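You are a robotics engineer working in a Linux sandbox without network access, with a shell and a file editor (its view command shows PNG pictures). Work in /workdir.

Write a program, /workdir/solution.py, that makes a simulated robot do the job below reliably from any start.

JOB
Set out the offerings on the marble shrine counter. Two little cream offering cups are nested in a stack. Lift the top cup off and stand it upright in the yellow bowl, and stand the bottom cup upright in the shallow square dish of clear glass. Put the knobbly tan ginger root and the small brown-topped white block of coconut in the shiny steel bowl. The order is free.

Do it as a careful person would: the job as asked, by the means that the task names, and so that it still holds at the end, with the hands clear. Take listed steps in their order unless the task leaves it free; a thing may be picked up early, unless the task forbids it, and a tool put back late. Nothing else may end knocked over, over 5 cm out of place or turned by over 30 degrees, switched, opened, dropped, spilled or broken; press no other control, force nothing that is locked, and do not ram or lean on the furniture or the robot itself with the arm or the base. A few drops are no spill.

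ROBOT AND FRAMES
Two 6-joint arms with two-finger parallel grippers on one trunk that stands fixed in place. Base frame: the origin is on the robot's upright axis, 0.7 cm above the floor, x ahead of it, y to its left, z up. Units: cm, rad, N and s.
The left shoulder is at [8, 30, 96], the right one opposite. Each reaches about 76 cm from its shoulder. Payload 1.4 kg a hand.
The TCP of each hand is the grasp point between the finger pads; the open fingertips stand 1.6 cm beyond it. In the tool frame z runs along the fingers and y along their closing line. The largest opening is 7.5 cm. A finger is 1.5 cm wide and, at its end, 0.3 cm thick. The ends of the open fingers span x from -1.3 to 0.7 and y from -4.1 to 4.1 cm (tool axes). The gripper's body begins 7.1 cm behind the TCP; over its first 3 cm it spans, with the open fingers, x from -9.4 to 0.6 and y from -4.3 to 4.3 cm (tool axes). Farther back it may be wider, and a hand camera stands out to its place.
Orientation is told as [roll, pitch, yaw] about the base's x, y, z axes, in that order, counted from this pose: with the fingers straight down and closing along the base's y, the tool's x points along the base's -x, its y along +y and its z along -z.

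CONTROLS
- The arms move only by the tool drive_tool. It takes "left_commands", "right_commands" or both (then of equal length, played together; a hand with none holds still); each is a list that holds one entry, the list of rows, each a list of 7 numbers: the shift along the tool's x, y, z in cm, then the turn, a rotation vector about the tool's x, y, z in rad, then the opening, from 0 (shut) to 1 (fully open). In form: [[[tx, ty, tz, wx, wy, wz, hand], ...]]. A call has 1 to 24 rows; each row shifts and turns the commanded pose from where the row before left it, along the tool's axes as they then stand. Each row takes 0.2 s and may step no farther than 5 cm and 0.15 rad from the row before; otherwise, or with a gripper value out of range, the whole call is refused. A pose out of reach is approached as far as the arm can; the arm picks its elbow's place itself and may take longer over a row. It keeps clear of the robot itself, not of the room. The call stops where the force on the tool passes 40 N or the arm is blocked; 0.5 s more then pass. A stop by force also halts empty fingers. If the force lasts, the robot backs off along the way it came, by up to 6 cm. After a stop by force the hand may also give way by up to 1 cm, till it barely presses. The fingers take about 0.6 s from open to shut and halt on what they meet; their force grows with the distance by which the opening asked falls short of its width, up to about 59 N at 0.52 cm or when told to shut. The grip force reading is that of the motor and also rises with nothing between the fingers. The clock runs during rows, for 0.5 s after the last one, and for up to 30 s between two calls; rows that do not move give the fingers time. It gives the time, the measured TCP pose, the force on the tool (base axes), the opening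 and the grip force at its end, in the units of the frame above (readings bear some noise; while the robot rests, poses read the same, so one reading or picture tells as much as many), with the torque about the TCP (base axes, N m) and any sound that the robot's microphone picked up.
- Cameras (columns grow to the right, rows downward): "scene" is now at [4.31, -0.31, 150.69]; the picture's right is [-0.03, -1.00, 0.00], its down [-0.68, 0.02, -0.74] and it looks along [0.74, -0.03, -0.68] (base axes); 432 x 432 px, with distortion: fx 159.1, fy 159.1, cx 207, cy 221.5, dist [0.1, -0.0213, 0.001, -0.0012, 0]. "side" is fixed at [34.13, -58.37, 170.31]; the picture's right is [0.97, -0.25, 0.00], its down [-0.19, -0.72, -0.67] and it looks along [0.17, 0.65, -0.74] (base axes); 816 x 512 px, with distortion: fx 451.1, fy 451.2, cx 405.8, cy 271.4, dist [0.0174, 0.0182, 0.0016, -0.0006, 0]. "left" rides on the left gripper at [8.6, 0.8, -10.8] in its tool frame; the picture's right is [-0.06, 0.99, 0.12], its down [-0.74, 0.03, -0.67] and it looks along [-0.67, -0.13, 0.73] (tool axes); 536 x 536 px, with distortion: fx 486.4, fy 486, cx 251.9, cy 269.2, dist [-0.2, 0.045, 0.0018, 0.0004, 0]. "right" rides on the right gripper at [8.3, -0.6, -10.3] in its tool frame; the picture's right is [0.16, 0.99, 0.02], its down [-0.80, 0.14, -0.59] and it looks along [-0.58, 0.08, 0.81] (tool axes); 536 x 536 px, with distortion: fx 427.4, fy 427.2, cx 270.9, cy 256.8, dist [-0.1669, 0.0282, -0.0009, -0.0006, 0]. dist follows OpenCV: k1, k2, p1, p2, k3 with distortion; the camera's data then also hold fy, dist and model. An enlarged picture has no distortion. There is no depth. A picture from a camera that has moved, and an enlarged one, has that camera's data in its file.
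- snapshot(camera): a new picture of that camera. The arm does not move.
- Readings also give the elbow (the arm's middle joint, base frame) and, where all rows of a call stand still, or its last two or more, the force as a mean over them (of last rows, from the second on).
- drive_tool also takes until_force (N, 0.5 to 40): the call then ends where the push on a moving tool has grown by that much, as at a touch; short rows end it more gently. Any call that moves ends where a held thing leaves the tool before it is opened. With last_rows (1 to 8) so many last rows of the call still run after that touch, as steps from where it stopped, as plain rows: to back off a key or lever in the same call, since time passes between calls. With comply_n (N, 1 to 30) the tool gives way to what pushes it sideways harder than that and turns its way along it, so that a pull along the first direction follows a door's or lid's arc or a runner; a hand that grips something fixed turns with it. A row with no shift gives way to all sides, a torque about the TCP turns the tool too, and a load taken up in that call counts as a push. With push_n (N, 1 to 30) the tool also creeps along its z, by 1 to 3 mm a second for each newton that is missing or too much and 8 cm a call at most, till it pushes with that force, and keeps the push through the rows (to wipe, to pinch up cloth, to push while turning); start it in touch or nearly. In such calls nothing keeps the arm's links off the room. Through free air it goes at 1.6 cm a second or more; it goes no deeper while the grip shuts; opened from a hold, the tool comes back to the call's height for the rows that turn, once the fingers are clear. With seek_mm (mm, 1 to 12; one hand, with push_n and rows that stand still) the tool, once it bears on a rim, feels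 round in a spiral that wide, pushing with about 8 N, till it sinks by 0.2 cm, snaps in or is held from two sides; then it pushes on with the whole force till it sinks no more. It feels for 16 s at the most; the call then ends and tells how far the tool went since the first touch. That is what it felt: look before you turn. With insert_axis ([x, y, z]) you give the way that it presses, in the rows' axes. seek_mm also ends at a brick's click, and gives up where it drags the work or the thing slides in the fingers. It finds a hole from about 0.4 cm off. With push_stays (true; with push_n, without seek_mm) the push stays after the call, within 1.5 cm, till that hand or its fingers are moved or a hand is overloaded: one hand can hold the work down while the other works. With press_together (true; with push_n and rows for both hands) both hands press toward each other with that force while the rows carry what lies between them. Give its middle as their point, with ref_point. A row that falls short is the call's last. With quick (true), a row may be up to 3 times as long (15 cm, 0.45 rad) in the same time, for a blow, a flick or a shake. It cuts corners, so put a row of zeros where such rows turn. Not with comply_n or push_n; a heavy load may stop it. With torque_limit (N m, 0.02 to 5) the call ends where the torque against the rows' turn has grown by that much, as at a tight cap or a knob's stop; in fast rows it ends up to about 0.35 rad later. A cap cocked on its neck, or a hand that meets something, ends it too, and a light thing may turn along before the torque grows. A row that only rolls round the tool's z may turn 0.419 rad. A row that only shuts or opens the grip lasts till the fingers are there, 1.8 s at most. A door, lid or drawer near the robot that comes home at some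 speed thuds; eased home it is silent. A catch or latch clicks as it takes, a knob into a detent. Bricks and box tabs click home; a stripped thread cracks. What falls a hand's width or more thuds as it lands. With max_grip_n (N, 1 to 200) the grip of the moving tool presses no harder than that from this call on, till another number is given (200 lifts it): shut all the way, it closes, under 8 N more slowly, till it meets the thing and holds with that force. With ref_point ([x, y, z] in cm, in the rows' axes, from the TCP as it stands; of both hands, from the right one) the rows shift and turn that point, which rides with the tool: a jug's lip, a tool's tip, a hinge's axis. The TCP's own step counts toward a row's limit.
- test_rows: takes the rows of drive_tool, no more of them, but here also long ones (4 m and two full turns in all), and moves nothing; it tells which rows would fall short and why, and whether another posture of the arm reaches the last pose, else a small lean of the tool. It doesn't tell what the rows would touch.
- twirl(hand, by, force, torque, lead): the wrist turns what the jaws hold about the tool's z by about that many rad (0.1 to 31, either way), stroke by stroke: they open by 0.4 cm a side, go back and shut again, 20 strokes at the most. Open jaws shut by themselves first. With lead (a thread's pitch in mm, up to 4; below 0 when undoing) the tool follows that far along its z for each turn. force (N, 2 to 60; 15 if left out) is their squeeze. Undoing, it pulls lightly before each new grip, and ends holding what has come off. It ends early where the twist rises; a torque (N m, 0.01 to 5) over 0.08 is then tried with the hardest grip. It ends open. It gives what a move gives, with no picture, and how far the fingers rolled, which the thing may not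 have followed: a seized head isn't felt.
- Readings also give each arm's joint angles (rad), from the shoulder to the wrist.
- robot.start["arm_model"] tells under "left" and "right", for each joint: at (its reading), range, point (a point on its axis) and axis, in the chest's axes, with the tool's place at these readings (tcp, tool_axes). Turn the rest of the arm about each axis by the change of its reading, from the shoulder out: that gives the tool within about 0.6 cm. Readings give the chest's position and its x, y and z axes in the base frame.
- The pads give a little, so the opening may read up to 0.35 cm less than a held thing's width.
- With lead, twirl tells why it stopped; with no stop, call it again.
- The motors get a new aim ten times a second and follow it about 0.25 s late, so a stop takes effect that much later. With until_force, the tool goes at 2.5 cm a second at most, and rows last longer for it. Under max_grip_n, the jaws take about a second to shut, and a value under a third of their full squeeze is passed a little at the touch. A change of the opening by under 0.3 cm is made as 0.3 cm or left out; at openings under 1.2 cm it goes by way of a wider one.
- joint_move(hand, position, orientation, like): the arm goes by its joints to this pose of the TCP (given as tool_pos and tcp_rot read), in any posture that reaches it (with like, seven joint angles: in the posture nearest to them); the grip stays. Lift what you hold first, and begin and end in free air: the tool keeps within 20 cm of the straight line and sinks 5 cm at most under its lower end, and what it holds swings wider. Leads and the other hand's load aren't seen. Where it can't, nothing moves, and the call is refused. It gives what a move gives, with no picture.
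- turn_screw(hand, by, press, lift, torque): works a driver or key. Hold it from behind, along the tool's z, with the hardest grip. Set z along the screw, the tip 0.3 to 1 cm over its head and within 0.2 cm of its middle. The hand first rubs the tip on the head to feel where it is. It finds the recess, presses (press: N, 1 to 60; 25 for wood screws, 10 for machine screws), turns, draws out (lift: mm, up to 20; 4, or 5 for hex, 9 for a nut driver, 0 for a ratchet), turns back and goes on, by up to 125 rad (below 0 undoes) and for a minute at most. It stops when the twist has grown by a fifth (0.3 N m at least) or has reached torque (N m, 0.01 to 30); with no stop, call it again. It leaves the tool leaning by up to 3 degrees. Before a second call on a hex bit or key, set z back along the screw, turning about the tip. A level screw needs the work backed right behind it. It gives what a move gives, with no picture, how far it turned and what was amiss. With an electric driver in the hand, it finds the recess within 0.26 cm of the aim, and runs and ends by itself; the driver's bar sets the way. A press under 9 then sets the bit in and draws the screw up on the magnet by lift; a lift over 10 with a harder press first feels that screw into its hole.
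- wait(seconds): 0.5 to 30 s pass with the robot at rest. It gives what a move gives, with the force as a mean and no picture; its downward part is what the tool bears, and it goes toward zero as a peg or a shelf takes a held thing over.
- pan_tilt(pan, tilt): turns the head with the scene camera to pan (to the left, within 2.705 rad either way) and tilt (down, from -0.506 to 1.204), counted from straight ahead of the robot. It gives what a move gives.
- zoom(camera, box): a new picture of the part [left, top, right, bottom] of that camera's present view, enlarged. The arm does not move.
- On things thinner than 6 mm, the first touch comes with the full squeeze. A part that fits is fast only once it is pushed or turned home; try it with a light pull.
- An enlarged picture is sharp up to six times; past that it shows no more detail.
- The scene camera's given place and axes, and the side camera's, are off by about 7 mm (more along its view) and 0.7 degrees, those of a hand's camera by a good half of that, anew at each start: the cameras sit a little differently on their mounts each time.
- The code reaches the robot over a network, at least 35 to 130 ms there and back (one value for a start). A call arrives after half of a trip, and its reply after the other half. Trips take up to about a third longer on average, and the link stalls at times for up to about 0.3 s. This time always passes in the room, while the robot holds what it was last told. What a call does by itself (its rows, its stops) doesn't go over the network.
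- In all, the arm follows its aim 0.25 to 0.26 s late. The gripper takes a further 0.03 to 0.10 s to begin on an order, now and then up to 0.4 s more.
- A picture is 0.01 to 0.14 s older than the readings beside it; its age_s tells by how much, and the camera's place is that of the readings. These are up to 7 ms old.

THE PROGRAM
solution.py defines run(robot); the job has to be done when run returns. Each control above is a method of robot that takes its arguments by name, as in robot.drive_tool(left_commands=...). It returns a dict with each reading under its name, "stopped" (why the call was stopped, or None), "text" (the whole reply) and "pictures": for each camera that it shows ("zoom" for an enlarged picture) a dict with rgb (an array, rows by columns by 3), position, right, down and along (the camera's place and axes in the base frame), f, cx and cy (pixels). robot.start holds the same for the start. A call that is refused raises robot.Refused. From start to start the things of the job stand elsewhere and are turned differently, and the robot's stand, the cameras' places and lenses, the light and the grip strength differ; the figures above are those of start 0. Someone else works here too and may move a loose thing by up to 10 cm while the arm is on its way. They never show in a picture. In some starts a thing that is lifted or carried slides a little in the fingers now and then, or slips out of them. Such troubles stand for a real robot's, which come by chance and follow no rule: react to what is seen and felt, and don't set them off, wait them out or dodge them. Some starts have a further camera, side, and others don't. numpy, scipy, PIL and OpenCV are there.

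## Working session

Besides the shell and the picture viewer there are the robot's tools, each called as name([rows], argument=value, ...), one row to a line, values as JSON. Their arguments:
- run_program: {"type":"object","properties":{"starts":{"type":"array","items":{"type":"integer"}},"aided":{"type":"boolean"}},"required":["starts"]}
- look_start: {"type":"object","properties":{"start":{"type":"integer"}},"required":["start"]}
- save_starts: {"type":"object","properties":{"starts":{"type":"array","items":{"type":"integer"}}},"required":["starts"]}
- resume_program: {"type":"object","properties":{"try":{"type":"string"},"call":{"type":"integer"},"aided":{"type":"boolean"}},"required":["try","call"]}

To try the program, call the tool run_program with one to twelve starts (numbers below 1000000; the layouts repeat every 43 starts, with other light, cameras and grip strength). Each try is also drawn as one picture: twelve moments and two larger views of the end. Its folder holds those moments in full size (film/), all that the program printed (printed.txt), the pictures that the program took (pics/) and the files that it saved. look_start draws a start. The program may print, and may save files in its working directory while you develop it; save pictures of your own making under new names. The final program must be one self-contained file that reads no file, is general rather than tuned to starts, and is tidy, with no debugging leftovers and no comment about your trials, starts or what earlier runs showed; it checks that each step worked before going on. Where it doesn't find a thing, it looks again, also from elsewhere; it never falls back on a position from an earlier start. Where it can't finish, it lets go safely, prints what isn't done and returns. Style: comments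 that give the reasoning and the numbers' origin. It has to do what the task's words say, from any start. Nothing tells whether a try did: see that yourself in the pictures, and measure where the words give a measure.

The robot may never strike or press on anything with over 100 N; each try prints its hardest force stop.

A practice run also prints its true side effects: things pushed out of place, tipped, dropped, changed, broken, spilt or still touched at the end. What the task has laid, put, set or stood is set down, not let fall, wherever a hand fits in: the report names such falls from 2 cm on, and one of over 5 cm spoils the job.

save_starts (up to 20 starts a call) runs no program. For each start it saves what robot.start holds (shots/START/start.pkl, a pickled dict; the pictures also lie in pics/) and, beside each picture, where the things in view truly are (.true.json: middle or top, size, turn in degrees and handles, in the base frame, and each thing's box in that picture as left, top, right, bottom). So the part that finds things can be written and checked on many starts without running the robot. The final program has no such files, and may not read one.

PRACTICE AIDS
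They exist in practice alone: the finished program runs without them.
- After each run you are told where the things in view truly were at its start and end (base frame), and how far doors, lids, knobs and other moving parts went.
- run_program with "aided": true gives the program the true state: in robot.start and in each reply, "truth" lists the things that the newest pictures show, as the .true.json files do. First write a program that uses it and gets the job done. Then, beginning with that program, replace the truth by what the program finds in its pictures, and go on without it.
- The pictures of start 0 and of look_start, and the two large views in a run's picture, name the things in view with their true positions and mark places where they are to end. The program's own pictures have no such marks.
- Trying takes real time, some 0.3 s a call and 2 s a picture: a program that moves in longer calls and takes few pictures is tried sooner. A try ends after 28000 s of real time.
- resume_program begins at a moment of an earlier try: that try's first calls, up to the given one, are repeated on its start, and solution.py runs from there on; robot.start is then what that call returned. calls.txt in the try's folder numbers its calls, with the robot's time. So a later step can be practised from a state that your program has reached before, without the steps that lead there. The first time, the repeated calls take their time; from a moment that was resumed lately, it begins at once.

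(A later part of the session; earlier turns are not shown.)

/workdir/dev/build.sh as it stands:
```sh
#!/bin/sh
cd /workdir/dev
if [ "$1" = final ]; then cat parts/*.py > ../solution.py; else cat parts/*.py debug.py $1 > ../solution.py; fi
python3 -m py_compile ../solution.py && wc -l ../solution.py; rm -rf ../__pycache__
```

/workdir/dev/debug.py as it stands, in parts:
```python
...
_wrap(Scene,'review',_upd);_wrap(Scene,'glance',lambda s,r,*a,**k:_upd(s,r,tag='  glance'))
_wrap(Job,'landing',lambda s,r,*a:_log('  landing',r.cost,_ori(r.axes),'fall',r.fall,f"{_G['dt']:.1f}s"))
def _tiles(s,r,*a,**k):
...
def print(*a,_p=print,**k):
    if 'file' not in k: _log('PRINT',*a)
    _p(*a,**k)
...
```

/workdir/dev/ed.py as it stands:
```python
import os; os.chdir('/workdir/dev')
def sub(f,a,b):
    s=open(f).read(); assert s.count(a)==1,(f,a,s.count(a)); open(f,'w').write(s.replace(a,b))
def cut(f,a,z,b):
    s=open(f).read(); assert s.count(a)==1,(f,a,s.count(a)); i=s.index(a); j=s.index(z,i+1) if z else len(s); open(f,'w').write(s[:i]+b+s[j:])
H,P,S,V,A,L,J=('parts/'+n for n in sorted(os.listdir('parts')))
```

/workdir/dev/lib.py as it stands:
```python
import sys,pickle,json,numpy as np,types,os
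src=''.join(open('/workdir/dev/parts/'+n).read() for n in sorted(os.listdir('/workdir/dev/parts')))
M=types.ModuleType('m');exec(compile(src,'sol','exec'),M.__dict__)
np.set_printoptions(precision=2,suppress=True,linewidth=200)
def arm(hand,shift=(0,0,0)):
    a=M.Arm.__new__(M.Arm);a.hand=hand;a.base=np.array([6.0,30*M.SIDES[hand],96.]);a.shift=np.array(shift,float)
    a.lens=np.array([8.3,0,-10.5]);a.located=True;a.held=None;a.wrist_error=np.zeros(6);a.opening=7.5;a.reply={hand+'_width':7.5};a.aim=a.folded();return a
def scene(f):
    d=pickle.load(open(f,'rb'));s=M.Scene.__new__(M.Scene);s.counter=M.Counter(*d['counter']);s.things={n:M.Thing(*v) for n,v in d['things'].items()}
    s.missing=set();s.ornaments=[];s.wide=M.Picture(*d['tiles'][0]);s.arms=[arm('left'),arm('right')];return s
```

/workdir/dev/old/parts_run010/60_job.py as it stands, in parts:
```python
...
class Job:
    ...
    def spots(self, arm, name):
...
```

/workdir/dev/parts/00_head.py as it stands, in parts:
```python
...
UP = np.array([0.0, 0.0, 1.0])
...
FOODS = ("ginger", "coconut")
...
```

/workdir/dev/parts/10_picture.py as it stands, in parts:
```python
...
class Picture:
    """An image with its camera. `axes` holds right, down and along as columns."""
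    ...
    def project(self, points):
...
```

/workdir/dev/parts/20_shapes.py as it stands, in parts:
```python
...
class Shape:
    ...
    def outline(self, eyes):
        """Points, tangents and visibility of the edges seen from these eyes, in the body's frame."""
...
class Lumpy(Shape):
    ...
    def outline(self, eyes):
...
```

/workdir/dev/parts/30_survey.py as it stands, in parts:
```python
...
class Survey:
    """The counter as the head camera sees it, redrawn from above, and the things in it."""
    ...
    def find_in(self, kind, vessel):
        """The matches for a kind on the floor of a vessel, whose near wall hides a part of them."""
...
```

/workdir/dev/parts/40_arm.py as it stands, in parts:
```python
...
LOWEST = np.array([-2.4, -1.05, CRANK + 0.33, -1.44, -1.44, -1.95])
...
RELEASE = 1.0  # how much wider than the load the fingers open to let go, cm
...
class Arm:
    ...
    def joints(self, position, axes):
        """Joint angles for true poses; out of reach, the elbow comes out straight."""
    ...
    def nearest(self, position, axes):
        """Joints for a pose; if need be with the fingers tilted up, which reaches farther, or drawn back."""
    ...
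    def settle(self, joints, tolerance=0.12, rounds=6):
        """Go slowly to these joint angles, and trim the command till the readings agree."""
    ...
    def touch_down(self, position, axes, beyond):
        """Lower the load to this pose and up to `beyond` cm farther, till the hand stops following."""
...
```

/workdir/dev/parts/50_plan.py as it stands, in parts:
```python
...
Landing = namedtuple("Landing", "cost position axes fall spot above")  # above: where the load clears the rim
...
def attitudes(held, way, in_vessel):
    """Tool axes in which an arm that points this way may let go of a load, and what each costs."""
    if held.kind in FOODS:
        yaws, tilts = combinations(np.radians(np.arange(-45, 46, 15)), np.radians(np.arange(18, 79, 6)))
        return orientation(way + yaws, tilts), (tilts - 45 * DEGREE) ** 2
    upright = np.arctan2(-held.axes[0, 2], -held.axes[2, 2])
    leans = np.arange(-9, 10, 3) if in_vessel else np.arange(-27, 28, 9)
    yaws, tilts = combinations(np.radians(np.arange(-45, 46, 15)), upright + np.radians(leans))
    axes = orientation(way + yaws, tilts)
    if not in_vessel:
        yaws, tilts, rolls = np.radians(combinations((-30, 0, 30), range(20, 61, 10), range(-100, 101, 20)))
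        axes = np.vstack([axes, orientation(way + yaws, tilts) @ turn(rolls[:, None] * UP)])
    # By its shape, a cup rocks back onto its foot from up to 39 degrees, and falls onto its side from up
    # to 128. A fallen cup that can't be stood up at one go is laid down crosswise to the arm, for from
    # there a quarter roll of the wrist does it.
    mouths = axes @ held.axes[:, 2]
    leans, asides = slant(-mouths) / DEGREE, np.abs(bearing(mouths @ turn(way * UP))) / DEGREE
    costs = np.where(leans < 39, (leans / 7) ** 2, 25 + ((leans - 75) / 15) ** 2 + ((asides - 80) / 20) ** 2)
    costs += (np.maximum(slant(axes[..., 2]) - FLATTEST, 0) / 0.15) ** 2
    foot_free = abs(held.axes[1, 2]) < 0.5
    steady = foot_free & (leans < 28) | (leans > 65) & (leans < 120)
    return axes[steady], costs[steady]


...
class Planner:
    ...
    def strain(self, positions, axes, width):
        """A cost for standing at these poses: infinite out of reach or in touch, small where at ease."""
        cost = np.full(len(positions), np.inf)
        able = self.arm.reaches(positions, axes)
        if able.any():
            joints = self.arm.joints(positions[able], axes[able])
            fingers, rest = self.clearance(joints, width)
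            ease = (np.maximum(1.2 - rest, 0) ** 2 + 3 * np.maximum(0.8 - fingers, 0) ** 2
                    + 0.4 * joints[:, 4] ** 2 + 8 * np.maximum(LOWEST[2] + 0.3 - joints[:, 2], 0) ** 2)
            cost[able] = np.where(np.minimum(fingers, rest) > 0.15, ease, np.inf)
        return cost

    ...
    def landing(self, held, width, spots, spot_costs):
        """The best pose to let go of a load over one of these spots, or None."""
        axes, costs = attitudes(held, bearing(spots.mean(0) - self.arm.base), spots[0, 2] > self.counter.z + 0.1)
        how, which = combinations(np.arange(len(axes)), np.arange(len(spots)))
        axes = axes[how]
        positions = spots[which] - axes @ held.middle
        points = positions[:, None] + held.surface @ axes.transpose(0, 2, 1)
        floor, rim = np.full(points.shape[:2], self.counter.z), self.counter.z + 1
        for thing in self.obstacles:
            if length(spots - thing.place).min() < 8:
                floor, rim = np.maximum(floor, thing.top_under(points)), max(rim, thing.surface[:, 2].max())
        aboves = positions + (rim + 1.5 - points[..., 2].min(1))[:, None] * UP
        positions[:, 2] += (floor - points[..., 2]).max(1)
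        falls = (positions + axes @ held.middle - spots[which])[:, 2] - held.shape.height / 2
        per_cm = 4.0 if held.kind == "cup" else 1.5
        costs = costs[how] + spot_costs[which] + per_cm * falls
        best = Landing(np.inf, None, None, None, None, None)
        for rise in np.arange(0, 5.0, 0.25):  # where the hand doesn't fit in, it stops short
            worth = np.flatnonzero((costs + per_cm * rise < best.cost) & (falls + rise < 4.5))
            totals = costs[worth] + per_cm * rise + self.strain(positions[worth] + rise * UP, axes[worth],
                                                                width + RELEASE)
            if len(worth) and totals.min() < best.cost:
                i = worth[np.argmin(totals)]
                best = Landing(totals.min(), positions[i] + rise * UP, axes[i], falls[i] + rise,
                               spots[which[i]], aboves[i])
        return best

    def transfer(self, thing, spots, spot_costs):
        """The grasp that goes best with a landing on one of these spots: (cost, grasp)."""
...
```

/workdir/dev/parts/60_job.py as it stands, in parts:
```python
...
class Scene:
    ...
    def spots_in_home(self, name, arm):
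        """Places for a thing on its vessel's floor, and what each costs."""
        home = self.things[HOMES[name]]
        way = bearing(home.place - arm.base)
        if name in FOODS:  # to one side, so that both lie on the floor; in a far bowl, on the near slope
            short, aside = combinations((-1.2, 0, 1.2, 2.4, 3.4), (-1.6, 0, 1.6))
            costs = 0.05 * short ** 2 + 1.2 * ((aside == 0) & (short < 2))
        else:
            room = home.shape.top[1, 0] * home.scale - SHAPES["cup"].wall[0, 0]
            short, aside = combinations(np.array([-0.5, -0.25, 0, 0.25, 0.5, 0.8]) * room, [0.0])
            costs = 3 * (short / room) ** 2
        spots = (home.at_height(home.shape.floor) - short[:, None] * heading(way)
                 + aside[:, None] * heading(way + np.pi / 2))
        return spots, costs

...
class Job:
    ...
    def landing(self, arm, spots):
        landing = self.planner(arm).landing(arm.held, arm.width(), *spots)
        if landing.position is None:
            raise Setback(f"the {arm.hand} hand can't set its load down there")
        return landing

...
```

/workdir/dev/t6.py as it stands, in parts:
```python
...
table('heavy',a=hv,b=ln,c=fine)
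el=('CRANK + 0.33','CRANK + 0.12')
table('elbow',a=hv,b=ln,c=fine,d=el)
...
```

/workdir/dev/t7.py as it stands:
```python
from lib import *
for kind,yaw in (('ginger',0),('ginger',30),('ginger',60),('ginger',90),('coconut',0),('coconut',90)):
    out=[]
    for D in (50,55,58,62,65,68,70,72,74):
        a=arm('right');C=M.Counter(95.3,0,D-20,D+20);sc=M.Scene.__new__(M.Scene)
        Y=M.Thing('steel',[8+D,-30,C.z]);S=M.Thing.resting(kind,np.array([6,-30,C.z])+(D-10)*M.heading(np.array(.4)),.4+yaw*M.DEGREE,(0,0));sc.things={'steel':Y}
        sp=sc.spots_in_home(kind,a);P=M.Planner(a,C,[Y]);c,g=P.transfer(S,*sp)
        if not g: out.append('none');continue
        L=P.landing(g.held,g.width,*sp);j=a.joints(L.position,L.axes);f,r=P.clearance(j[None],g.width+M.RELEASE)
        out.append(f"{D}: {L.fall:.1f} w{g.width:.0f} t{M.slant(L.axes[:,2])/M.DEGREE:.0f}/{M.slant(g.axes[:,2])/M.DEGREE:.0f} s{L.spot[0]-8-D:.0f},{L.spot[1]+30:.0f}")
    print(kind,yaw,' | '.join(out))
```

```bash
cd /workdir/dev; cat > e.py <<'EOF'
from ed import *
sub(A,'CRANK + 0.33','CRANK + 0.22')
sub(L,'8 * np.maximum(LOWEST[2] + 0.3 - joints[:, 2], 0) ** 2','8 * np.maximum(LOWEST[2] + 0.4 - joints[:, 2], 0) ** 2')
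sub(L,'np.radians(np.arange(18, 79, 6)))','np.radians(np.r_[18:48:6, 48:79:3]))')
cut(L,'        per_cm = 4.0 if','        return best\n\n    def transfer','''        # A food that is laid on a bowl's slope only slides down it, which is gentler than a free fall.
        per_slide, per_fall = (5.0, 5.0) if held.kind == "cup" else (0.8, 2.0)
        costs = costs[how] + spot_costs[which] + per_slide * slides
        best = Landing(np.inf, None, None, None, None, None)
        for fall in np.arange(0, 4.5, 0.2):  # where the hand doesn't fit in, it stops short
            worth = np.flatnonzero((costs + per_fall * fall < best.cost) & (slides + fall < 5.0))
            totals = costs[worth] + per_fall * fall + self.strain(positions[worth] + fall * UP, axes[worth],
                                                                  width + RELEASE)
            if len(worth) and totals.min() < best.cost:
                i = worth[np.argmin(totals)]
                best = Landing(totals.min(), positions[i] + fall * UP, axes[i], fall, spots[which[i]], aboves[i])
''')
sub(L,'falls = (positions + axes','slides = (positions + axes')
sub(J,'(-1.2, 0, 1.2, 2.4, 3.4), (-1.6, 0, 1.6)','(-1.2, 0, 1.2, 2.2, 3.0, 3.6, 4.2), (-1.6, 0, 1.6)')
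sub(J,'[-0.5, -0.25, 0, 0.25, 0.5, 0.8]','[-0.5, -0.25, 0, 0.25, 0.5, 0.75, 0.95]')
sub(J,'''        if name in FOODS:
            arm.settle(arm.nearest(landing.position + 0.35 * UP, landing.axes), 0.3, 1)
        else:
            arm.touch_down(landing.position, landing.axes, 1.5 if landing.fall < 0.2 else 0.3)
''','''        if name in FOODS or landing.fall > 0.5:
            arm.settle(arm.nearest(landing.position + 0.1 * UP, landing.axes), 0.2, 2)
        else:
            arm.touch_down(landing.position, landing.axes, 0.3 if landing.fall else 1.5)
''')
EOF
python3 e.py; sed -i 's/{L.fall:.1f} w/{L.fall:.1f}+{(L.position+L.axes@g.held.middle)[2]-L.spot[2]-L.fall-g.held.shape.height\/2:.1f} w/; s/(50,55,58,62,65,68,70,72,74)/(55,60,63,66,68,70,72,74,75)/' t7.py; time python3 t7.py; sed -i '/^table(.heavy/,$d' t6.py; python3 t6.py
```

```text
ginger 0 55: 0.0+0.7 w3 t51/48 s1,-2 | 60: 0.4+0.9 w3 t51/48 s1,2 | 63: 0.2+1.4 w3 t57/42 s-1,2 | 66: 0.0+3.6 w3 t57/36 s-3,0 | 68: 0.0+3.7 w3 t63/46 s-3,0 | 70: 0.0+3.7 w3 t66/48 s-3,0 | 72: 0.0+4.5 w3 t69/48 s-4,2 | 74: 0.0+4.9 w3 t72/50 s-4,0 | none
ginger 30 55: 0.0+0.7 w3 t51/48 s1,-2 | 60: 0.4+0.9 w3 t51/48 s1,2 | 63: 0.2+1.4 w3 t57/42 s-1,2 | 66: 0.0+3.7 w3 t57/38 s-3,0 | 68: 0.0+3.7 w3 t63/46 s-3,0 | 70: 0.0+3.7 w3 t66/48 s-3,0 | 72: 0.0+4.8 w3 t69/50 s-4,0 | 74: 0.0+4.8 w3 t72/50 s-4,0 | none
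ginger 60 55: 0.0+0.5 w3 t48/38 s1,2 | 60: 0.4+0.9 w3 t51/48 s1,2 | 63: 0.0+3.6 w3 t51/48 s-3,0 | 66: 0.0+3.7 w3 t57/48 s-3,0 | 68: 0.0+3.6 w3 t60/50 s-3,0 | 70: 0.2+3.5 w3 t66/50 s-3,0 | 72: 0.0+4.6 w6 t69/52 s-4,-2 | 74: 0.0+5.0 w6 t72/58 s-4,2 | none
ginger 90 55: 0.0+0.7 w3 t48/38 s1,2 | 60: 0.2+0.9 w3 t51/52 s1,2 | 63: 0.0+4.0 w6 t57/44 s-4,-2 | 66: 0.0+4.0 w6 t63/48 s-4,-2 | 68: 0.0+4.1 w6 t66/48 s-4,-2 | 70: 0.0+4.3 w6 t66/42 s-4,-2 | 72: 0.0+4.4 w6 t69/48 s-4,-2 | 74: 0.0+4.9 w6 t72/50 s-4,0 | none
coconut 0 55: 0.0+1.1 w3 t48/34 s1,-2 | 60: 0.0+1.4 w3 t51/46 s1,-2 | 63: 0.4+1.3 w3 t57/48 s1,-2 | 66: 0.0+1.7 w3 t60/32 s-2,0 | 68: 0.0+4.0 w3 t60/38 s-4,0 | 70: 0.0+4.0 w3 t66/46 s-3,2 | 72: 0.4+4.0 w3 t69/46 s-4,0 | 74: 0.4+4.1 w3 t72/52 s-4,0 | none
coconut 90 55: 0.0+1.0 w4 t51/46 s1,2 | 60: 0.2+1.2 w4 t54/48 s1,2 | 63: 0.6+1.3 w4 t57/48 s1,2 | 66: 0.0+4.4 w4 t57/48 s-4,0 | 68: 0.0+5.0 w4 t66/46 s-4,-2 | 70: 0.0+5.0 w4 t66/46 s-4,-2 | 72: 0.0+4.9 w4 t69/48 s-4,-2 | 74: 0.0+4.8 w4 t72/50 s-4,-2 | 75: 0.6+3.9 w4 t72/50 s-4,0
base 66: 0.4 t61/58 s0.3 f0.2 r1.3 | 68: 0.8 t65/62 s0.3 f0.2 r0.8 | 69: 1.2 t66/66 s-0.3 f0.2 r0.9 | 70: 1.4 t68/68 s-0.7 f0.2 r0.5 | 71: 1.8 t71/68 s-0.7 f0.5 r0.2 | 72: 2.0 t72/66 s-1.3 f0.4 r0.2 | 73: 3.0 t76/70 s-1.3 f1.2 r0.2
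real	0m35.486s
user	0m37.606s
sys	0m2.787s
```

```bash
cd /workdir/dev; cat > e.py <<'EOF'
from ed import *
sub(L,'(0.8, 2.0)','(1.6, 2.0)')
EOF
python3 e.py; python3 t7.py | cut -c1-330; cat > e.py <<'EOF'
from ed import *
sub('debug.py',"'fall',r.fall,","'fall',r.fall,'total',(r.position+r.axes@a[0].held.middle-r.spot)[2]-a[0].held.shape.height/2,")
EOF
python3 e.py; sh build.sh; cat > chk.py <<'EOF'
import sys,glob,re
for d in sorted(glob.glob(f'/workdir/runs/{sys.argv[1]}*')):
    L=open(d+'/log.txt').read().split('\n');out=[];k='';land=''
    for l in L:
        if 'transfer' in l: k=l.split()[4][:3]
        if 'landing' in l: w=l.split();land=f"{w[9]}/{w[11]}"
        if ' survey' in l and land: out.append(k+' '+land);land=''
    print(d[-10:],*out,L[-2][10:],*[l[:90] for l in L if 'NOTE' in l or 'STOPPED' in l],sep=' | ')
EOF
```

```text
ginger 0 55: 0.0+0.4 w3 t48/38 s1,-2 | 60: 0.4+0.1 w3 t48/36 s1,0 | 63: 1.0+0.7 w3 t57/46 s1,2 | 66: 0.2+0.7 w3 t57/40 s-1,0 | 68: 1.0+2.0 w3 t60/38 s-2,0 | 70: 0.0+3.7 w3 t66/48 s-3,0 | 72: 0.4+3.6 w3 t69/48 s-3,0 | 74: 0.0+4.8 w3 t72/52 s-4,0 | none
ginger 30 55: 0.0+0.4 w3 t48/38 s1,-2 | 60: 0.4+0.1 w3 t48/36 s1,0 | 63: 1.0+0.7 w3 t57/46 s1,2 | 66: 0.2+0.7 w3 t57/40 s-1,0 | 68: 1.2+2.0 w3 t63/42 s-2,0 | 70: 0.0+3.7 w3 t66/48 s-3,0 | 72: 0.4+3.7 w3 t69/50 s-3,0 | 74: 0.0+4.8 w3 t72/50 s-4,0 | none
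ginger 60 55: 0.0+0.4 w3 t48/38 s1,-2 | 60: 0.4+0.1 w3 t48/36 s1,0 | 63: 1.0+0.7 w3 t57/46 s1,2 | 66: 1.0+1.2 w3 t60/50 s-1,-2 | 68: 1.4+1.7 w3 t63/50 s-2,0 | 70: 0.2+3.5 w3 t66/50 s-3,0 | 72: 0.0+4.6 w6 t69/50 s-4,-2 | 74: 0.2+4.7 w6 t72/56 s-4,0 | none
ginger 90 55: 0.0+0.5 w3 t48/34 s1,2 | 60: 0.6+0.7 w3 t51/44 s1,2 | 63: 1.8+0.0 w6 t54/46 s0,0 | 66: 1.8+0.1 w6 t60/46 s-1,0 | 68: 1.8+0.1 w6 t60/46 s-1,0 | 70: 0.0+4.3 w6 t66/42 s-4,-2 | 72: 0.0+4.3 w6 t69/46 s-4,-2 | 74: 0.0+4.9 w6 t72/50 s-4,0 | none
coconut 0 55: 0.0+0.8 w3 t51/32 s1,-2 | 60: 0.0+1.2 w3 t51/40 s1,-2 | 63: 0.4+1.3 w3 t57/48 s1,-2 | 66: 0.4+0.7 w3 t57/34 s-1,0 | 68: 0.4+1.7 w3 t63/42 s-2,0 | 70: 0.4+1.7 w3 t63/42 s-2,0 | 72: 0.4+3.9 w3 t69/48 s-4,0 | 74: 0.4+4.1 w3 t72/52 s-4,0 | none
coconut 90 55: 0.0+0.1 w4 t42/42 s1,0 | 60: 0.0+0.1 w4 t48/46 s1,0 | 63: 0.6+1.3 w4 t57/48 s1,2 | 66: 0.8+1.2 w4 t54/44 s-2,0 | 68: 1.0+1.2 w4 t60/58 s-2,0 | 70: 1.4+2.0 w4 t63/44 s-3,0 | 72: 1.6+2.6 w4 t69/48 s-4,0 | 74: 0.2+4.5 w4 t72/56 s-4,0 | 75: 0.6+3.9 w4 t72/50 s-4,0
1740 ../solution.py
```

run_program(starts=[97,100,106,109,89,94,102,108,114,88], aided=true)

```text
start 97: the program ran to its end; ended at 475 s after 281 calls; force stops 0; side effects: none; picture: runs/042_start97/film.png
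truly, at the start (base frame, cm): offering cup middle [62.1, 1.3, 98.3], turned 176.0 degrees; yellow dish middle [73.9, -6.5, 98.4], turned -37.0 degrees; offering cup middle [62.1, 1.3, 97.1], turned 176.0 degrees; glass ashtray middle [63.5, -27.3, 96.6], turned -23.0 degrees; fresh ginger root middle [66.7, 35.8, 96.4], turned 118.0 degrees; weighing bowl middle [68.9, 14.9, 98.1], turned 90.0 degrees; dried coconut piece middle [61.2, 43.9, 96.1], turned 61.0 degrees; pagoda ornament middle [75.0, -47.0, 114.1], turned -141.0 degrees; incense bowl middle [70.9, 56.4, 99.9], turned -154.0 degrees; pagoda ornament middle [80.7, -23.2, 110.7], turned -174.0 degrees; pagoda ornament middle [82.4, 35.9, 106.9], turned -161.0 degrees
truly, at the end (base frame, cm): offering cup middle [74.3, -6.6, 97.5], turned 164.0 degrees; yellow dish middle [73.8, -6.5, 98.4], turned -36.0 degrees; offering cup middle [63.2, -27.3, 98.0], turned -141.0 degrees; glass ashtray middle [63.5, -27.3, 96.6], turned -23.0 degrees; fresh ginger root middle [68.7, 13.8, 96.8], turned 43.0 degrees; weighing bowl middle [68.8, 15.0, 98.1], turned 90.0 degrees; dried coconut piece middle [69.1, 16.9, 97.3], turned -5.0 degrees
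Moving the bottom cup: the load slipped out of the right hand.

start 100: the program ran to its end; ended at 222 s after 161 calls; force stops 0; side effects: none; picture: runs/042_start100/film.png
truly, at the start (base frame, cm): offering cup middle [56.3, -2.1, 97.5], turned 176.0 degrees; yellow dish middle [71.9, -4.5, 97.6], turned 76.0 degrees; offering cup middle [56.3, -2.1, 96.3], turned 176.0 degrees; glass ashtray middle [57.3, -27.1, 95.7], turned -53.0 degrees; fresh ginger root middle [60.6, 22.9, 95.6], turned 90.0 degrees; weighing bowl middle [54.7, 8.9, 97.3], turned 172.0 degrees; dried coconut piece middle [59.1, 31.5, 95.3], turned -54.0 degrees; pagoda ornament middle [73.6, 36.0, 105.6], turned 133.0 degrees; incense bowl middle [65.6, 53.0, 99.0], turned 133.0 degrees
truly, at the end (base frame, cm): offering cup middle [72.2, -4.6, 96.7], turned 167.0 degrees; yellow dish middle [71.5, -4.7, 97.6], turned 78.0 degrees; offering cup middle [57.2, -27.1, 97.2], turned 149.0 degrees; glass ashtray middle [57.3, -27.1, 95.7], turned -53.0 degrees; fresh ginger root middle [54.1, 8.8, 96.0], turned 78.0 degrees; weighing bowl middle [54.8, 9.0, 97.3], turned 172.0 degrees; dried coconut piece middle [56.4, 9.8, 96.5], turned -70.0 degrees

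start 106: the program ran to its end; ended at 777 s after 292 calls; force stops 0; side effects: none; picture: runs/042_start106/film.png
truly, at the start (base frame, cm): offering cup middle [60.1, 2.0, 98.9], turned -174.0 degrees; yellow dish middle [73.0, -3.4, 99.0], turned 106.0 degrees; offering cup middle [60.1, 2.0, 97.7], turned -174.0 degrees; glass ashtray middle [60.2, -28.7, 97.2], turned 72.0 degrees; fresh ginger root middle [62.4, 37.5, 97.0], turned 153.0 degrees; weighing bowl middle [56.9, 16.4, 98.7], turned -112.0 degrees; dried coconut piece middle [53.7, 38.6, 96.7], turned 8.0 degrees; incense bowl middle [58.0, 59.2, 100.4], turned 148.0 degrees; pagoda ornament middle [79.3, -15.5, 110.9], turned -179.0 degrees
truly, at the end (base frame, cm): offering cup middle [72.1, -3.8, 98.1], turned 177.0 degrees; yellow dish middle [73.0, -3.4, 99.0], turned 106.0 degrees; offering cup middle [72.1, -3.8, 99.4], turned -176.0 degrees; glass ashtray middle [60.2, -28.7, 97.2], turned 72.0 degrees; fresh ginger root middle [57.9, 17.4, 97.4], turned 144.0 degrees; weighing bowl middle [57.0, 16.4, 98.7], turned -112.0 degrees; dried coconut piece middle [56.4, 15.0, 97.7], turned -24.0 degrees
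Moving the bottom cup: the bottom cup is no longer where it was.
Moving the bottom cup: the bottom cup is no longer where it was.
Moving the bottom cup: the bottom cup is no longer where it was.
Moving the bottom cup: the bottom cup is no longer where it was.
Moving the bottom cup: the bottom cup is no longer where it was.
Moving the bottom cup: the bottom cup is no longer where it was.
Not done: the bottom cup isn't seen in the glass dish.

start 109: the program ran to its end; ended at 236 s after 161 calls; force stops 0; side effects: fresh ginger root was let fall 3 cm into its place; picture: runs/042_start109/film.png
truly, at the start (base frame, cm): offering cup middle [60.3, -0.5, 98.7], turned -177.0 degrees; yellow dish middle [73.5, -3.8, 98.8], turned 17.0 degrees; offering cup middle [60.3, -0.5, 97.5], turned -177.0 degrees; glass ashtray middle [64.1, -26.9, 97.0], turned 60.0 degrees; fresh ginger root middle [61.5, 37.1, 96.8], turned -91.0 degrees; weighing bowl middle [71.3, 12.4, 98.5], turned -103.0 degrees; dried coconut piece middle [63.6, 24.8, 96.5], turned -162.0 degrees; incense bowl middle [62.3, 55.8, 100.3], turned -162.0 degrees; pagoda ornament middle [77.5, 40.8, 107.2], turned 145.0 degrees; pagoda ornament middle [79.4, -19.2, 111.7], turned 176.0 degrees
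truly, at the end (base frame, cm): offering cup middle [72.6, -5.0, 97.9], turned 176.0 degrees; yellow dish middle [73.5, -3.8, 98.8], turned 17.0 degrees; offering cup middle [64.4, -27.0, 98.4], turned 159.0 degrees; glass ashtray middle [64.1, -26.9, 97.0], turned 60.0 degrees; fresh ginger root middle [71.8, 12.8, 97.2], turned -76.0 degrees; weighing bowl middle [71.1, 12.1, 98.5], turned -105.0 degrees; dried coconut piece middle [70.0, 9.4, 97.7], turned 155.0 degrees

start 89: the program ran to its end; ended at 238 s after 164 calls; force stops 0; side effects: none; picture: runs/042_start89/film.png
truly, at the start (base frame, cm): offering cup middle [54.7, -7.7, 98.7], turned 174.0 degrees; yellow dish middle [70.0, -16.8, 98.8], turned -178.0 degrees; offering cup middle [54.7, -7.7, 97.6], turned 174.0 degrees; glass ashtray middle [55.9, -40.5, 97.1], turned 48.0 degrees; fresh ginger root middle [65.2, 19.7, 96.9], turned 154.0 degrees; weighing bowl middle [71.5, 2.4, 98.5], turned -32.0 degrees; dried coconut piece middle [54.5, 26.9, 96.6], turned -176.0 degrees; incense bowl middle [64.4, 48.0, 100.3], turned 135.0 degrees; pagoda ornament middle [78.3, 22.2, 107.0], turned -180.0 degrees; pagoda ornament middle [72.3, -34.8, 111.7], turned -150.0 degrees
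truly, at the end (base frame, cm): offering cup middle [69.7, -16.4, 98.0], turned 160.0 degrees; yellow dish middle [69.6, -16.6, 98.8], turned 179.0 degrees; offering cup middle [56.5, -40.7, 98.5], turned 135.0 degrees; glass ashtray middle [55.9, -40.5, 97.1], turned 48.0 degrees; fresh ginger root middle [71.7, 2.2, 97.3], turned 111.0 degrees; weighing bowl middle [71.3, 2.7, 98.5], turned -32.0 degrees; dried coconut piece middle [69.3, 3.3, 98.3], turned 160.0 degrees

start 94: the program ran to its end; ended at 283 s after 197 calls; force stops 0; side effects: none; picture: runs/042_start94/film.png
truly, at the start (base frame, cm): offering cup middle [59.7, -17.1, 98.5], turned 175.0 degrees; yellow dish middle [59.4, -30.8, 98.6], turned -16.0 degrees; offering cup middle [59.7, -17.1, 97.3], turned 175.0 degrees; glass ashtray middle [56.9, -50.1, 96.8], turned 167.0 degrees; fresh ginger root middle [57.8, 9.7, 96.6], turned 2.0 degrees; weighing bowl middle [76.8, -8.0, 98.3], turned -120.0 degrees; dried coconut piece middle [61.6, 25.3, 96.3], turned 4.0 degrees; incense bowl middle [70.1, 38.8, 100.1], turned 124.0 degrees
truly, at the end (base frame, cm): offering cup middle [59.4, -30.6, 97.7], turned 160.0 degrees; yellow dish middle [59.4, -30.8, 98.6], turned -16.0 degrees; offering cup middle [56.9, -50.3, 98.2], turned 138.0 degrees; glass ashtray middle [56.9, -50.1, 96.8], turned 167.0 degrees; fresh ginger root middle [76.5, -8.5, 97.0], turned 37.0 degrees; weighing bowl middle [76.5, -8.4, 98.3], turned -126.0 degrees; dried coconut piece middle [74.8, -7.4, 97.6], turned -115.0 degrees

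start 102: the program ran to its end; ended at 678 s after 378 calls; force stops 0; side effects: offering cup tipped; offering cup was let fall 2 cm into its place; fresh ginger root was let fall 3 cm into its place; picture: runs/042_start102/film.png
truly, at the start (base frame, cm): offering cup middle [59.3, -8.9, 97.0], turned 177.0 degrees; yellow dish middle [59.3, -21.7, 97.1], turned -94.0 degrees; offering cup middle [59.3, -8.9, 95.8], turned 177.0 degrees; glass ashtray middle [55.6, -41.8, 95.3], turned 64.0 degrees; fresh ginger root middle [56.6, 16.1, 95.1], turned 82.0 degrees; weighing bowl middle [75.8, 10.7, 96.8], turned -40.0 degrees; dried coconut piece middle [63.5, 36.1, 94.8], turned 144.0 degrees; incense bowl middle [68.0, 48.5, 98.5], turned 170.0 degrees; pagoda ornament middle [72.9, -32.2, 109.4], turned 179.0 degrees; pagoda ornament middle [78.5, 32.3, 106.4], turned 131.0 degrees
truly, at the end (base frame, cm): offering cup middle [61.0, 35.2, 95.8], turned -19.0 degrees; yellow dish middle [59.8, -23.1, 97.1], turned -92.0 degrees; offering cup middle [59.8, -23.0, 96.2], turned -108.0 degrees; glass ashtray middle [55.6, -41.8, 95.3], turned 64.0 degrees; fresh ginger root middle [75.1, 10.6, 95.5], turned 112.0 degrees; weighing bowl middle [75.0, 10.8, 96.8], turned -39.0 degrees; dried coconut piece middle [73.2, 11.9, 96.8], turned 87.0 degrees
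Moving the top cup: the load slipped out of the right hand.
Moving the bottom cup: there is no way to take the bottom cup.
Moving the top cup: the left hand can't set its load down there.
Moving the bottom cup: the load slipped out of the left hand.
Moving the bottom cup: the load slipped out of the left hand.
Moving the bottom cup: the load slipped out of the left hand.
Not done: the bottom cup isn't seen in the glass dish.

start 108: the program ran to its end; ended at 253 s after 180 calls; force stops 0; side effects: fresh ginger root was let fall 4 cm into its place; picture: runs/042_start108/film.png
truly, at the start (base frame, cm): offering cup middle [63.8, -3.9, 98.0], turned -179.0 degrees; yellow dish middle [69.3, -14.7, 98.1], turned 91.0 degrees; offering cup middle [63.8, -3.9, 96.9], turned -179.0 degrees; glass ashtray middle [64.4, -32.4, 96.4], turned -95.0 degrees; fresh ginger root middle [61.5, 19.3, 96.2], turned -170.0 degrees; weighing bowl middle [76.3, 12.2, 97.9], turned -111.0 degrees; dried coconut piece middle [63.5, 27.2, 95.9], turned 131.0 degrees; incense bowl middle [66.9, 52.0, 99.6], turned 171.0 degrees; pagoda ornament middle [77.7, 38.7, 108.1], turned -171.0 degrees; pagoda ornament middle [80.7, -28.7, 109.7], turned -175.0 degrees
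truly, at the end (base frame, cm): offering cup middle [69.5, -14.6, 97.3], turned 170.0 degrees; yellow dish middle [69.3, -14.7, 98.1], turned 91.0 degrees; offering cup middle [64.5, -32.5, 97.8], turned 155.0 degrees; glass ashtray middle [64.4, -32.4, 96.4], turned -95.0 degrees; fresh ginger root middle [76.9, 12.2, 96.6], turned 134.0 degrees; weighing bowl middle [75.7, 12.2, 97.9], turned -112.0 degrees; dried coconut piece middle [74.1, 11.4, 97.1], turned 120.0 degrees

start 114: the program ran to its end; ended at 258 s after 176 calls; force stops 0; side effects: fresh ginger root was let fall 3 cm into its place; picture: runs/042_start114/film.png
truly, at the start (base frame, cm): offering cup middle [57.8, 1.3, 97.2], turned -179.0 degrees; yellow dish middle [63.0, -18.5, 97.3], turned -89.0 degrees; offering cup middle [57.8, 1.3, 96.0], turned -179.0 degrees; glass ashtray middle [55.4, -33.4, 95.5], turned 65.0 degrees; fresh ginger root middle [54.5, 23.3, 95.3], turned 98.0 degrees; weighing bowl middle [74.2, 17.0, 97.0], turned 26.0 degrees; dried coconut piece middle [53.1, 34.4, 95.0], turned -53.0 degrees; incense bowl middle [61.3, 58.6, 98.7], turned 156.0 degrees
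truly, at the end (base frame, cm): offering cup middle [63.4, -18.7, 96.4], turned 139.0 degrees; yellow dish middle [63.0, -18.5, 97.3], turned -89.0 degrees; offering cup middle [55.9, -33.7, 96.9], turned 139.0 degrees; glass ashtray middle [55.4, -33.4, 95.5], turned 65.0 degrees; fresh ginger root middle [74.0, 18.8, 95.7], turned 167.0 degrees; weighing bowl middle [73.6, 17.3, 97.0], turned 22.0 degrees; dried coconut piece middle [73.9, 16.1, 95.4], turned 8.0 degrees

start 88: the program ran to its end; ended at 256 s after 170 calls; force stops 0; side effects: none; picture: runs/042_start88/film.png
truly, at the start (base frame, cm): offering cup middle [51.8, 31.6, 98.5], turned -137.0 degrees; yellow dish middle [60.4, 23.0, 98.6], turned -44.0 degrees; offering cup middle [51.8, 31.6, 97.4], turned -137.0 degrees; glass ashtray middle [67.9, 9.5, 96.9], turned -74.0 degrees; fresh ginger root middle [42.6, 58.4, 96.7], turned 66.0 degrees; weighing bowl middle [56.7, 47.0, 98.4], turned 113.0 degrees; dried coconut piece middle [25.6, 68.1, 96.4], turned -7.0 degrees; incense bowl middle [16.9, 77.5, 100.1], turned -173.0 degrees; pagoda ornament middle [35.9, 75.0, 108.4], turned -149.0 degrees; pagoda ornament middle [16.2, 98.0, 104.6], turned -112.0 degrees
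truly, at the end (base frame, cm): offering cup middle [60.7, 23.0, 97.8], turned -147.0 degrees; yellow dish middle [60.5, 23.0, 98.6], turned -44.0 degrees; offering cup middle [68.0, 9.8, 98.3], turned -162.0 degrees; glass ashtray middle [67.9, 9.5, 96.9], turned -74.0 degrees; fresh ginger root middle [58.0, 46.5, 97.1], turned -41.0 degrees; weighing bowl middle [57.2, 46.6, 98.4], turned 109.0 degrees; dried coconut piece middle [59.1, 45.0, 98.9], turned -103.0 degrees
Moving the bottom cup: the bottom cup is no longer where it was.
```

```bash
cd /workdir/dev; python3 chk.py 042
```

```text
2_start100 | sta 0.80/0.95 | cup 0.00/0.01 | gin 0.60/0.66 | coc 0.00/1.74 |  end cpu 72.31 rss 425
2_start102 | sta 0.00/0.00 | gin 0.60/3.98 | coc 0.20/3.72 | cup 0.00/0.00 | cup 0.00/0.03 | cup 0.00/-0.01 | cup 0.00/0.01 | cup 0.00/-0.00 | cup 0.40/0.59 |  end cpu 250.68 rss 425 |  34   58.3 STOPPED stopped in row 5 (right hand): the held thing left the tool; the comman | 294  512.1 STOPPED stopped in row 5 (left hand): the held thing left the tool; the command | 350  619.4 STOPPED stopped in row 5 (left hand): the held thing left the tool; the command | 371  670.3 STOPPED stopped in row 6 (left hand): the held thing left the tool; the command
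2_start106 | sta 1.40/1.40 | gin 0.00/0.02 | coc 0.00/2.13 | cup 1.60/1.59 |  end cpu 420.84 rss 437
2_start108 | sta 0.20/0.19 | cup 0.00/-0.01 | gin 0.20/3.87 | coc 0.00/3.86 |  end cpu 69.03 rss 429
2_start109 | sta 1.80/1.87 | cup 0.00/0.00 | gin 2.20/2.23 | coc 0.20/2.63 |  end cpu 75.61 rss 402
2_start114 | sta 0.00/-0.00 | cup 0.00/-0.00 | gin 1.00/2.33 | coc 0.00/2.40 |  end cpu 84.74 rss 424
42_start88 | sta 0.00/-0.01 | gin 0.00/0.29 | coc 0.00/2.14 | cup 0.00/-0.01 |  end cpu 83.36 rss 408
42_start89 | sta 0.20/0.22 | cup 0.00/0.01 | gin 1.20/3.07 | coc 0.40/3.35 |  end cpu 60.08 rss 441
42_start94 | sta 0.00/-0.00 | cup 0.00/-0.01 | gin 0.00/4.56 | coc 0.00/0.41 | coc 0.60/4.50 |  end cpu 85.22 rss 408
42_start97 | sta 1.00/1.07 | cup 0.00/0.00 | gin 2.20/2.88 | coc 0.00/2.32 | cup 0.00/-0.00 | cup 0.00/-0.03 | cup 0.00/-0.02 |  end cpu 171.59 rss 439 |  70  106.7 STOPPED stopped in row 7 (right hand): the held thing left the tool; the comman
```

```bash
cd /workdir/runs; cat ../dev/lg.sh; grep -vE "settle|glance|grip [45]" 042_start106/log.txt | sed -E 's/\|(ste|gin|coc)[^|]*//g' | grep -E "survey|truth|PRINT|cup|glass|touch|part" | grep -v "transfer left" | cut -c1-200 | head -60
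```

```text
#!/bin/sh
# condensed log: cups only
grep -E "survey|truth|PRINT|INJECT|handseek|TRUTH|STOPPED|confirm (top|yel)|transfer.*cup|grip|landing|NOTE" ../runs/$1/log.txt | sed -E 's/\|(ste|gla|gin|coc)[^|]*//g; s/ +/ /g; s/the commanded.*//' | cut -c1-150
  8   10.7 survey z 95.4 51-86 |yel 72.2,-3.3 1.64 |gla 60.2,-29.0 1.23 |top 59.6,2.1 1.38 11.8s
  8   10.7   truth |cup0 60.1,2.0 y-174 t0 |yell 73.0,-3.4 y106 t0 |cup1 60.1,2.0 y-174 t0 |glas 60.2,-28.7 y72 t0 
 10   28.9   confirm top cup 0.59 [-0.   -0.03 -0.04]
 13   32.3   confirm top cup 0.75 [ 0.1   0.1  -0.05]
 18   36.1   confirm top cup 0.74 [-0.    0.   -0.02]
 23   42.8    part 0.31 z 0.28 lean 2 [(60.1, 2.1, 99.7, 1), (60.1, 2.0, 98.4, 1)]
 23   42.8    part 0.72 z 0.75 lean 1 [(60.1, 2.1, 99.7, 1), (60.1, 2.0, 98.4, 1)]
 23   42.8    part 0.79 z 0.78 lean 0 [(60.1, 2.1, 99.7, 1), (60.1, 2.0, 98.4, 1)]
 25   46.1    part 0.79 z 0.05 lean 1 [(60.1, 2.1, 99.7, 1), (60.1, 2.0, 97.7, 0)]
 25   46.1    part 0.75 z 0.07 lean 0 [(60.1, 2.1, 99.7, 1), (60.1, 2.0, 97.7, 0)]
 25   46.1    part 0.57 z 0.11 lean 2 [(60.1, 2.1, 99.7, 1), (60.1, 2.0, 97.7, 0)]
 30   51.7    part 0.80 z 0.09 lean 1 [(60.1, 2.1, 100.2, 0), (60.1, 2.0, 97.7, 0)]
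 30   51.7    part 0.77 z 0.11 lean 1 [(60.1, 2.1, 100.2, 0), (60.1, 2.0, 97.7, 0)]
 30   51.7    part 0.60 z 0.16 lean 2 [(60.1, 2.1, 100.2, 0), (60.1, 2.0, 97.7, 0)]
 30   51.7    part 0.15 z 1.32 lean 1 [(60.1, 2.1, 100.2, 0), (60.1, 2.0, 97.7, 0)]
 30   51.7    part 0.11 z 1.66 lean 4 [(60.1, 2.1, 100.2, 0), (60.1, 2.0, 97.7, 0)]
 34   56.6    part 0.71 z 0.04 lean 1 [(60.1, 2.1, 101.3, 0), (60.1, 2.0, 97.7, 0)]
 34   56.6    part 0.66 z 0.09 lean 2 [(60.1, 2.1, 101.3, 0), (60.1, 2.0, 97.7, 0)]
 34   56.6    part 0.51 z 0.14 lean 1 [(60.1, 2.1, 101.3, 0), (60.1, 2.0, 97.7, 0)]
 34   56.6    part 0.10 z 1.06 lean 2 [(60.1, 2.1, 101.3, 0), (60.1, 2.0, 97.7, 0)]
 34   56.6    part 0.12 z 1.61 lean 1 [(60.1, 2.1, 101.3, 0), (60.1, 2.0, 97.7, 0)]
 34   56.6    part 0.12 z 1.89 lean 2 [(60.1, 2.1, 101.3, 0), (60.1, 2.0, 97.7, 0)]
 34   56.6    part 0.11 z 2.36 lean 1 [(60.1, 2.1, 101.3, 0), (60.1, 2.0, 97.7, 0)]
 57   81.2 survey |yel 72.2,-3.3 1.64 |gla 60.2,-29.0 1.23 |top 73.8,-2.8 1.08 L75/-152 |bot 59.6,2.0 1.17 10.6s
 57   81.2   truth |cup0 71.8,-3.9 y177 t0 |yell 73.0,-3.4 y106 t0 |cup1 60.1,2.0 y-174 t0 |glas 60.2,-28.7 y72 t0 
 57   81.2 transfer right cup reach 60 0.07 grasp 0.05 yaw 31 tilt 52 4.70 0.0s
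 59   96.9   confirm bottom cup 0.59 [-0.03 -0.01 -0.03]
 60   96.9 transfer right cup reach 60 0.06 grasp 0.04 yaw 31 tilt 52 4.70 0.0s
 62   99.5   confirm bottom cup 0.14 [ 0.38 -0.08  0.05]
 62   99.5 PRINT Moving the bottom cup: the bottom cup is no longer where it was.
 69  106.4 survey |yel 72.2,-3.3 1.64 |gla 60.2,-29.0 1.24 |top 61.4,-4.1 1.38 |bot MISSING 18.1s
 69  106.4   truth |cup0 71.8,-3.9 y177 t0 |yell 73.0,-3.4 y106 t0 |cup1 61.9,-4.1 y-174 t0 |glas 60.2,-28.7 y72 t0 
102  165.4 survey |yel 72.2,-3.3 1.64 |gla 60.2,-29.0 1.25 |top 61.4,-4.1 1.39 |bot MISSING 14.2s
102  165.4   truth |cup0 71.8,-3.9 y177 t0 |yell 73.0,-3.4 y106 t0 |cup1 61.9,-4.1 y-174 t0 |glas 60.2,-28.7 y72 t0 
134  230.1 survey |yel 72.2,-3.3 1.64 |gla 60.2,-29.0 1.24 |top 61.4,-4.1 1.39 |bot MISSING 17.9s
134  230.1   truth |cup0 71.8,-3.9 y177 t0 |yell 73.0,-3.4 y106 t0 |cup1 61.9,-4.1 y-174 t0 |glas 60.2,-28.7 y72 t0 
134  230.1 transfer right cup reach 59 11.48 grasp 1.09 yaw 25 tilt 68 4.70 0.6s
136  253.8   confirm top cup 0.64 [-0.11 -0.08  0.04]
137  253.8 transfer right cup reach 59 11.53 grasp 1.09 yaw 25 tilt 68 4.70 0.5s
139  257.6   confirm top cup 0.82 [0.06 0.04 0.  ]
142  259.8   confirm top cup -1.00 [0.06 0.04 0.  ]
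167  286.7 survey |yel 72.1,-3.3 1.60 |gla 60.2,-29.0 1.24 |top 72.5,-3.8 1.43H |bot MISSING 19.0s
167  286.7   truth |cup0 72.1,-3.8 y177 t0 |yell 73.0,-3.4 y106 t0 |cup1 72.1,-3.8 y-176 t0 |glas 60.2,-28.7 y72 t0 
172  286.7 survey |yel 72.1,-3.3 1.61 |gla 60.2,-29.0 1.24 |top 72.5,-3.8 1.43H |bot MISSING 23.2s
172  286.7   truth |cup0 72.1,-3.8 y177 t0 |yell 73.0,-3.4 y106 t0 |cup1 72.1,-3.8 y-176 t0 |glas 60.2,-28.7 y72 t0 
174  333.6   handseek bottom cup False [59.56  2.   95.36] 0.59
176  341.0   handseek bottom cup False [59.56  2.   95.36] 0.59
178  349.0   handseek bottom cup False [59.56  2.   95.36] 0.59
182  363.8   handseek bottom cup True [ 53.21 -12.43  96.71] 1.15
183  372.8 transfer right cup reach 48 6.72 grasp 1.21 yaw 23 tilt 25 4.70 0.4s
185  378.6   confirm bottom cup 0.09 [-0.    0.47 -0.03]
185  378.6 PRINT Moving the bottom cup: the bottom cup is no longer where it was.
192  385.3 survey |yel 72.1,-3.3 1.61 |gla 60.2,-29.0 1.24 |top 72.5,-3.8 1.43H |bot MISSING 23.8s
192  385.3   truth |cup0 72.1,-3.8 y177 t0 |yell 73.0,-3.4 y106 t0 |cup1 72.1,-3.8 y-176 t0 |glas 60.2,-28.7 y72 t0 
197  385.3 survey |yel 72.1,-3.3 1.60 |gla 60.2,-29.0 1.23 |top 72.5,-3.8 1.43H |bot MISSING 20.7s
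197  385.3   truth |cup0 72.1,-3.8 y177 t0 |yell 73.0,-3.4 y106 t0 |cup1 72.1,-3.8 y-176 t0 |glas 60.2,-28.7 y72 t0 
199  433.9   handseek bottom cup False [ 53.21 -12.43  96.71] 1.15
201  441.2   handseek bottom cup False [ 53.21 -12.43  96.71] 1.15
203  449.5   handseek bottom cup False [ 53.21 -12.43  96.71] 1.15
207  464.5   handseek bottom cup True [ 53.41 -12.06  96.71] 1.17
```

```bash
cd /workdir/dev; cat > t9.py <<'EOF'
from lib import *
import cv2,glob
R='/workdir/runs/'+sys.argv[1]+'/'
def load(f):
    d=pickle.load(open(f,'rb'));return d,[M.Picture(*t) for t in d['tiles']]
fs=sorted(glob.glob(R+'tiles*'));f=R+f'tiles{sys.argv[2]}.pkl'
s=scene(f);C=s.counter
first=M.Survey(load(fs[0])[1],C,s.arms);sv=M.Survey(load(f)[1],C,s.arms,first)
Y=s.things['yellow'];F=sorted(sv.find_in('cup',Y),key=lambda t:-t.score)
for t in F[:4]+[t for t in F if t.upright]: print(t.middle-Y.place,round(t.score,2),t.axes[:,2])
uv=sv.view.project(Y.middle).astype(int);ims=[]
for v,t in ((first,None),(sv,None),(sv,F[0]),(sv,[t for t in F if t.upright][0])):
    im=v.view.rgb.clip(0,255).astype(np.uint8)[...,::-1]
    c=cv2.resize(im[uv[1]-110:uv[1]+80,uv[0]-80:uv[0]+80],None,fx=2,fy=2)
    if t:
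        for u in sv.view.project(t.outline(sv.view.position)[0]): cv2.circle(c,tuple(int(x) for x in (u-uv+(80.5,110.5))*2),1,(0,0,255),-1)
    ims.append(c)
cv2.imwrite('m.png',np.hstack(ims))
EOF
python3 t9.py 042_start106 057
```

```text
[-0.04 -0.32  2.52] 1.06 [-0.86 -0.45  0.26]
[-0.05 -0.95  2.51] 1.0 [-0.78  0.57  0.26]
[-1.67 -0.52  2.54] 0.9 [0. 0. 1.]
[-1.74 -0.52  2.53] 0.75 [ 0.97 -0.03  0.26]
[-1.67 -0.52  2.54] 0.9 [0. 0. 1.]
```

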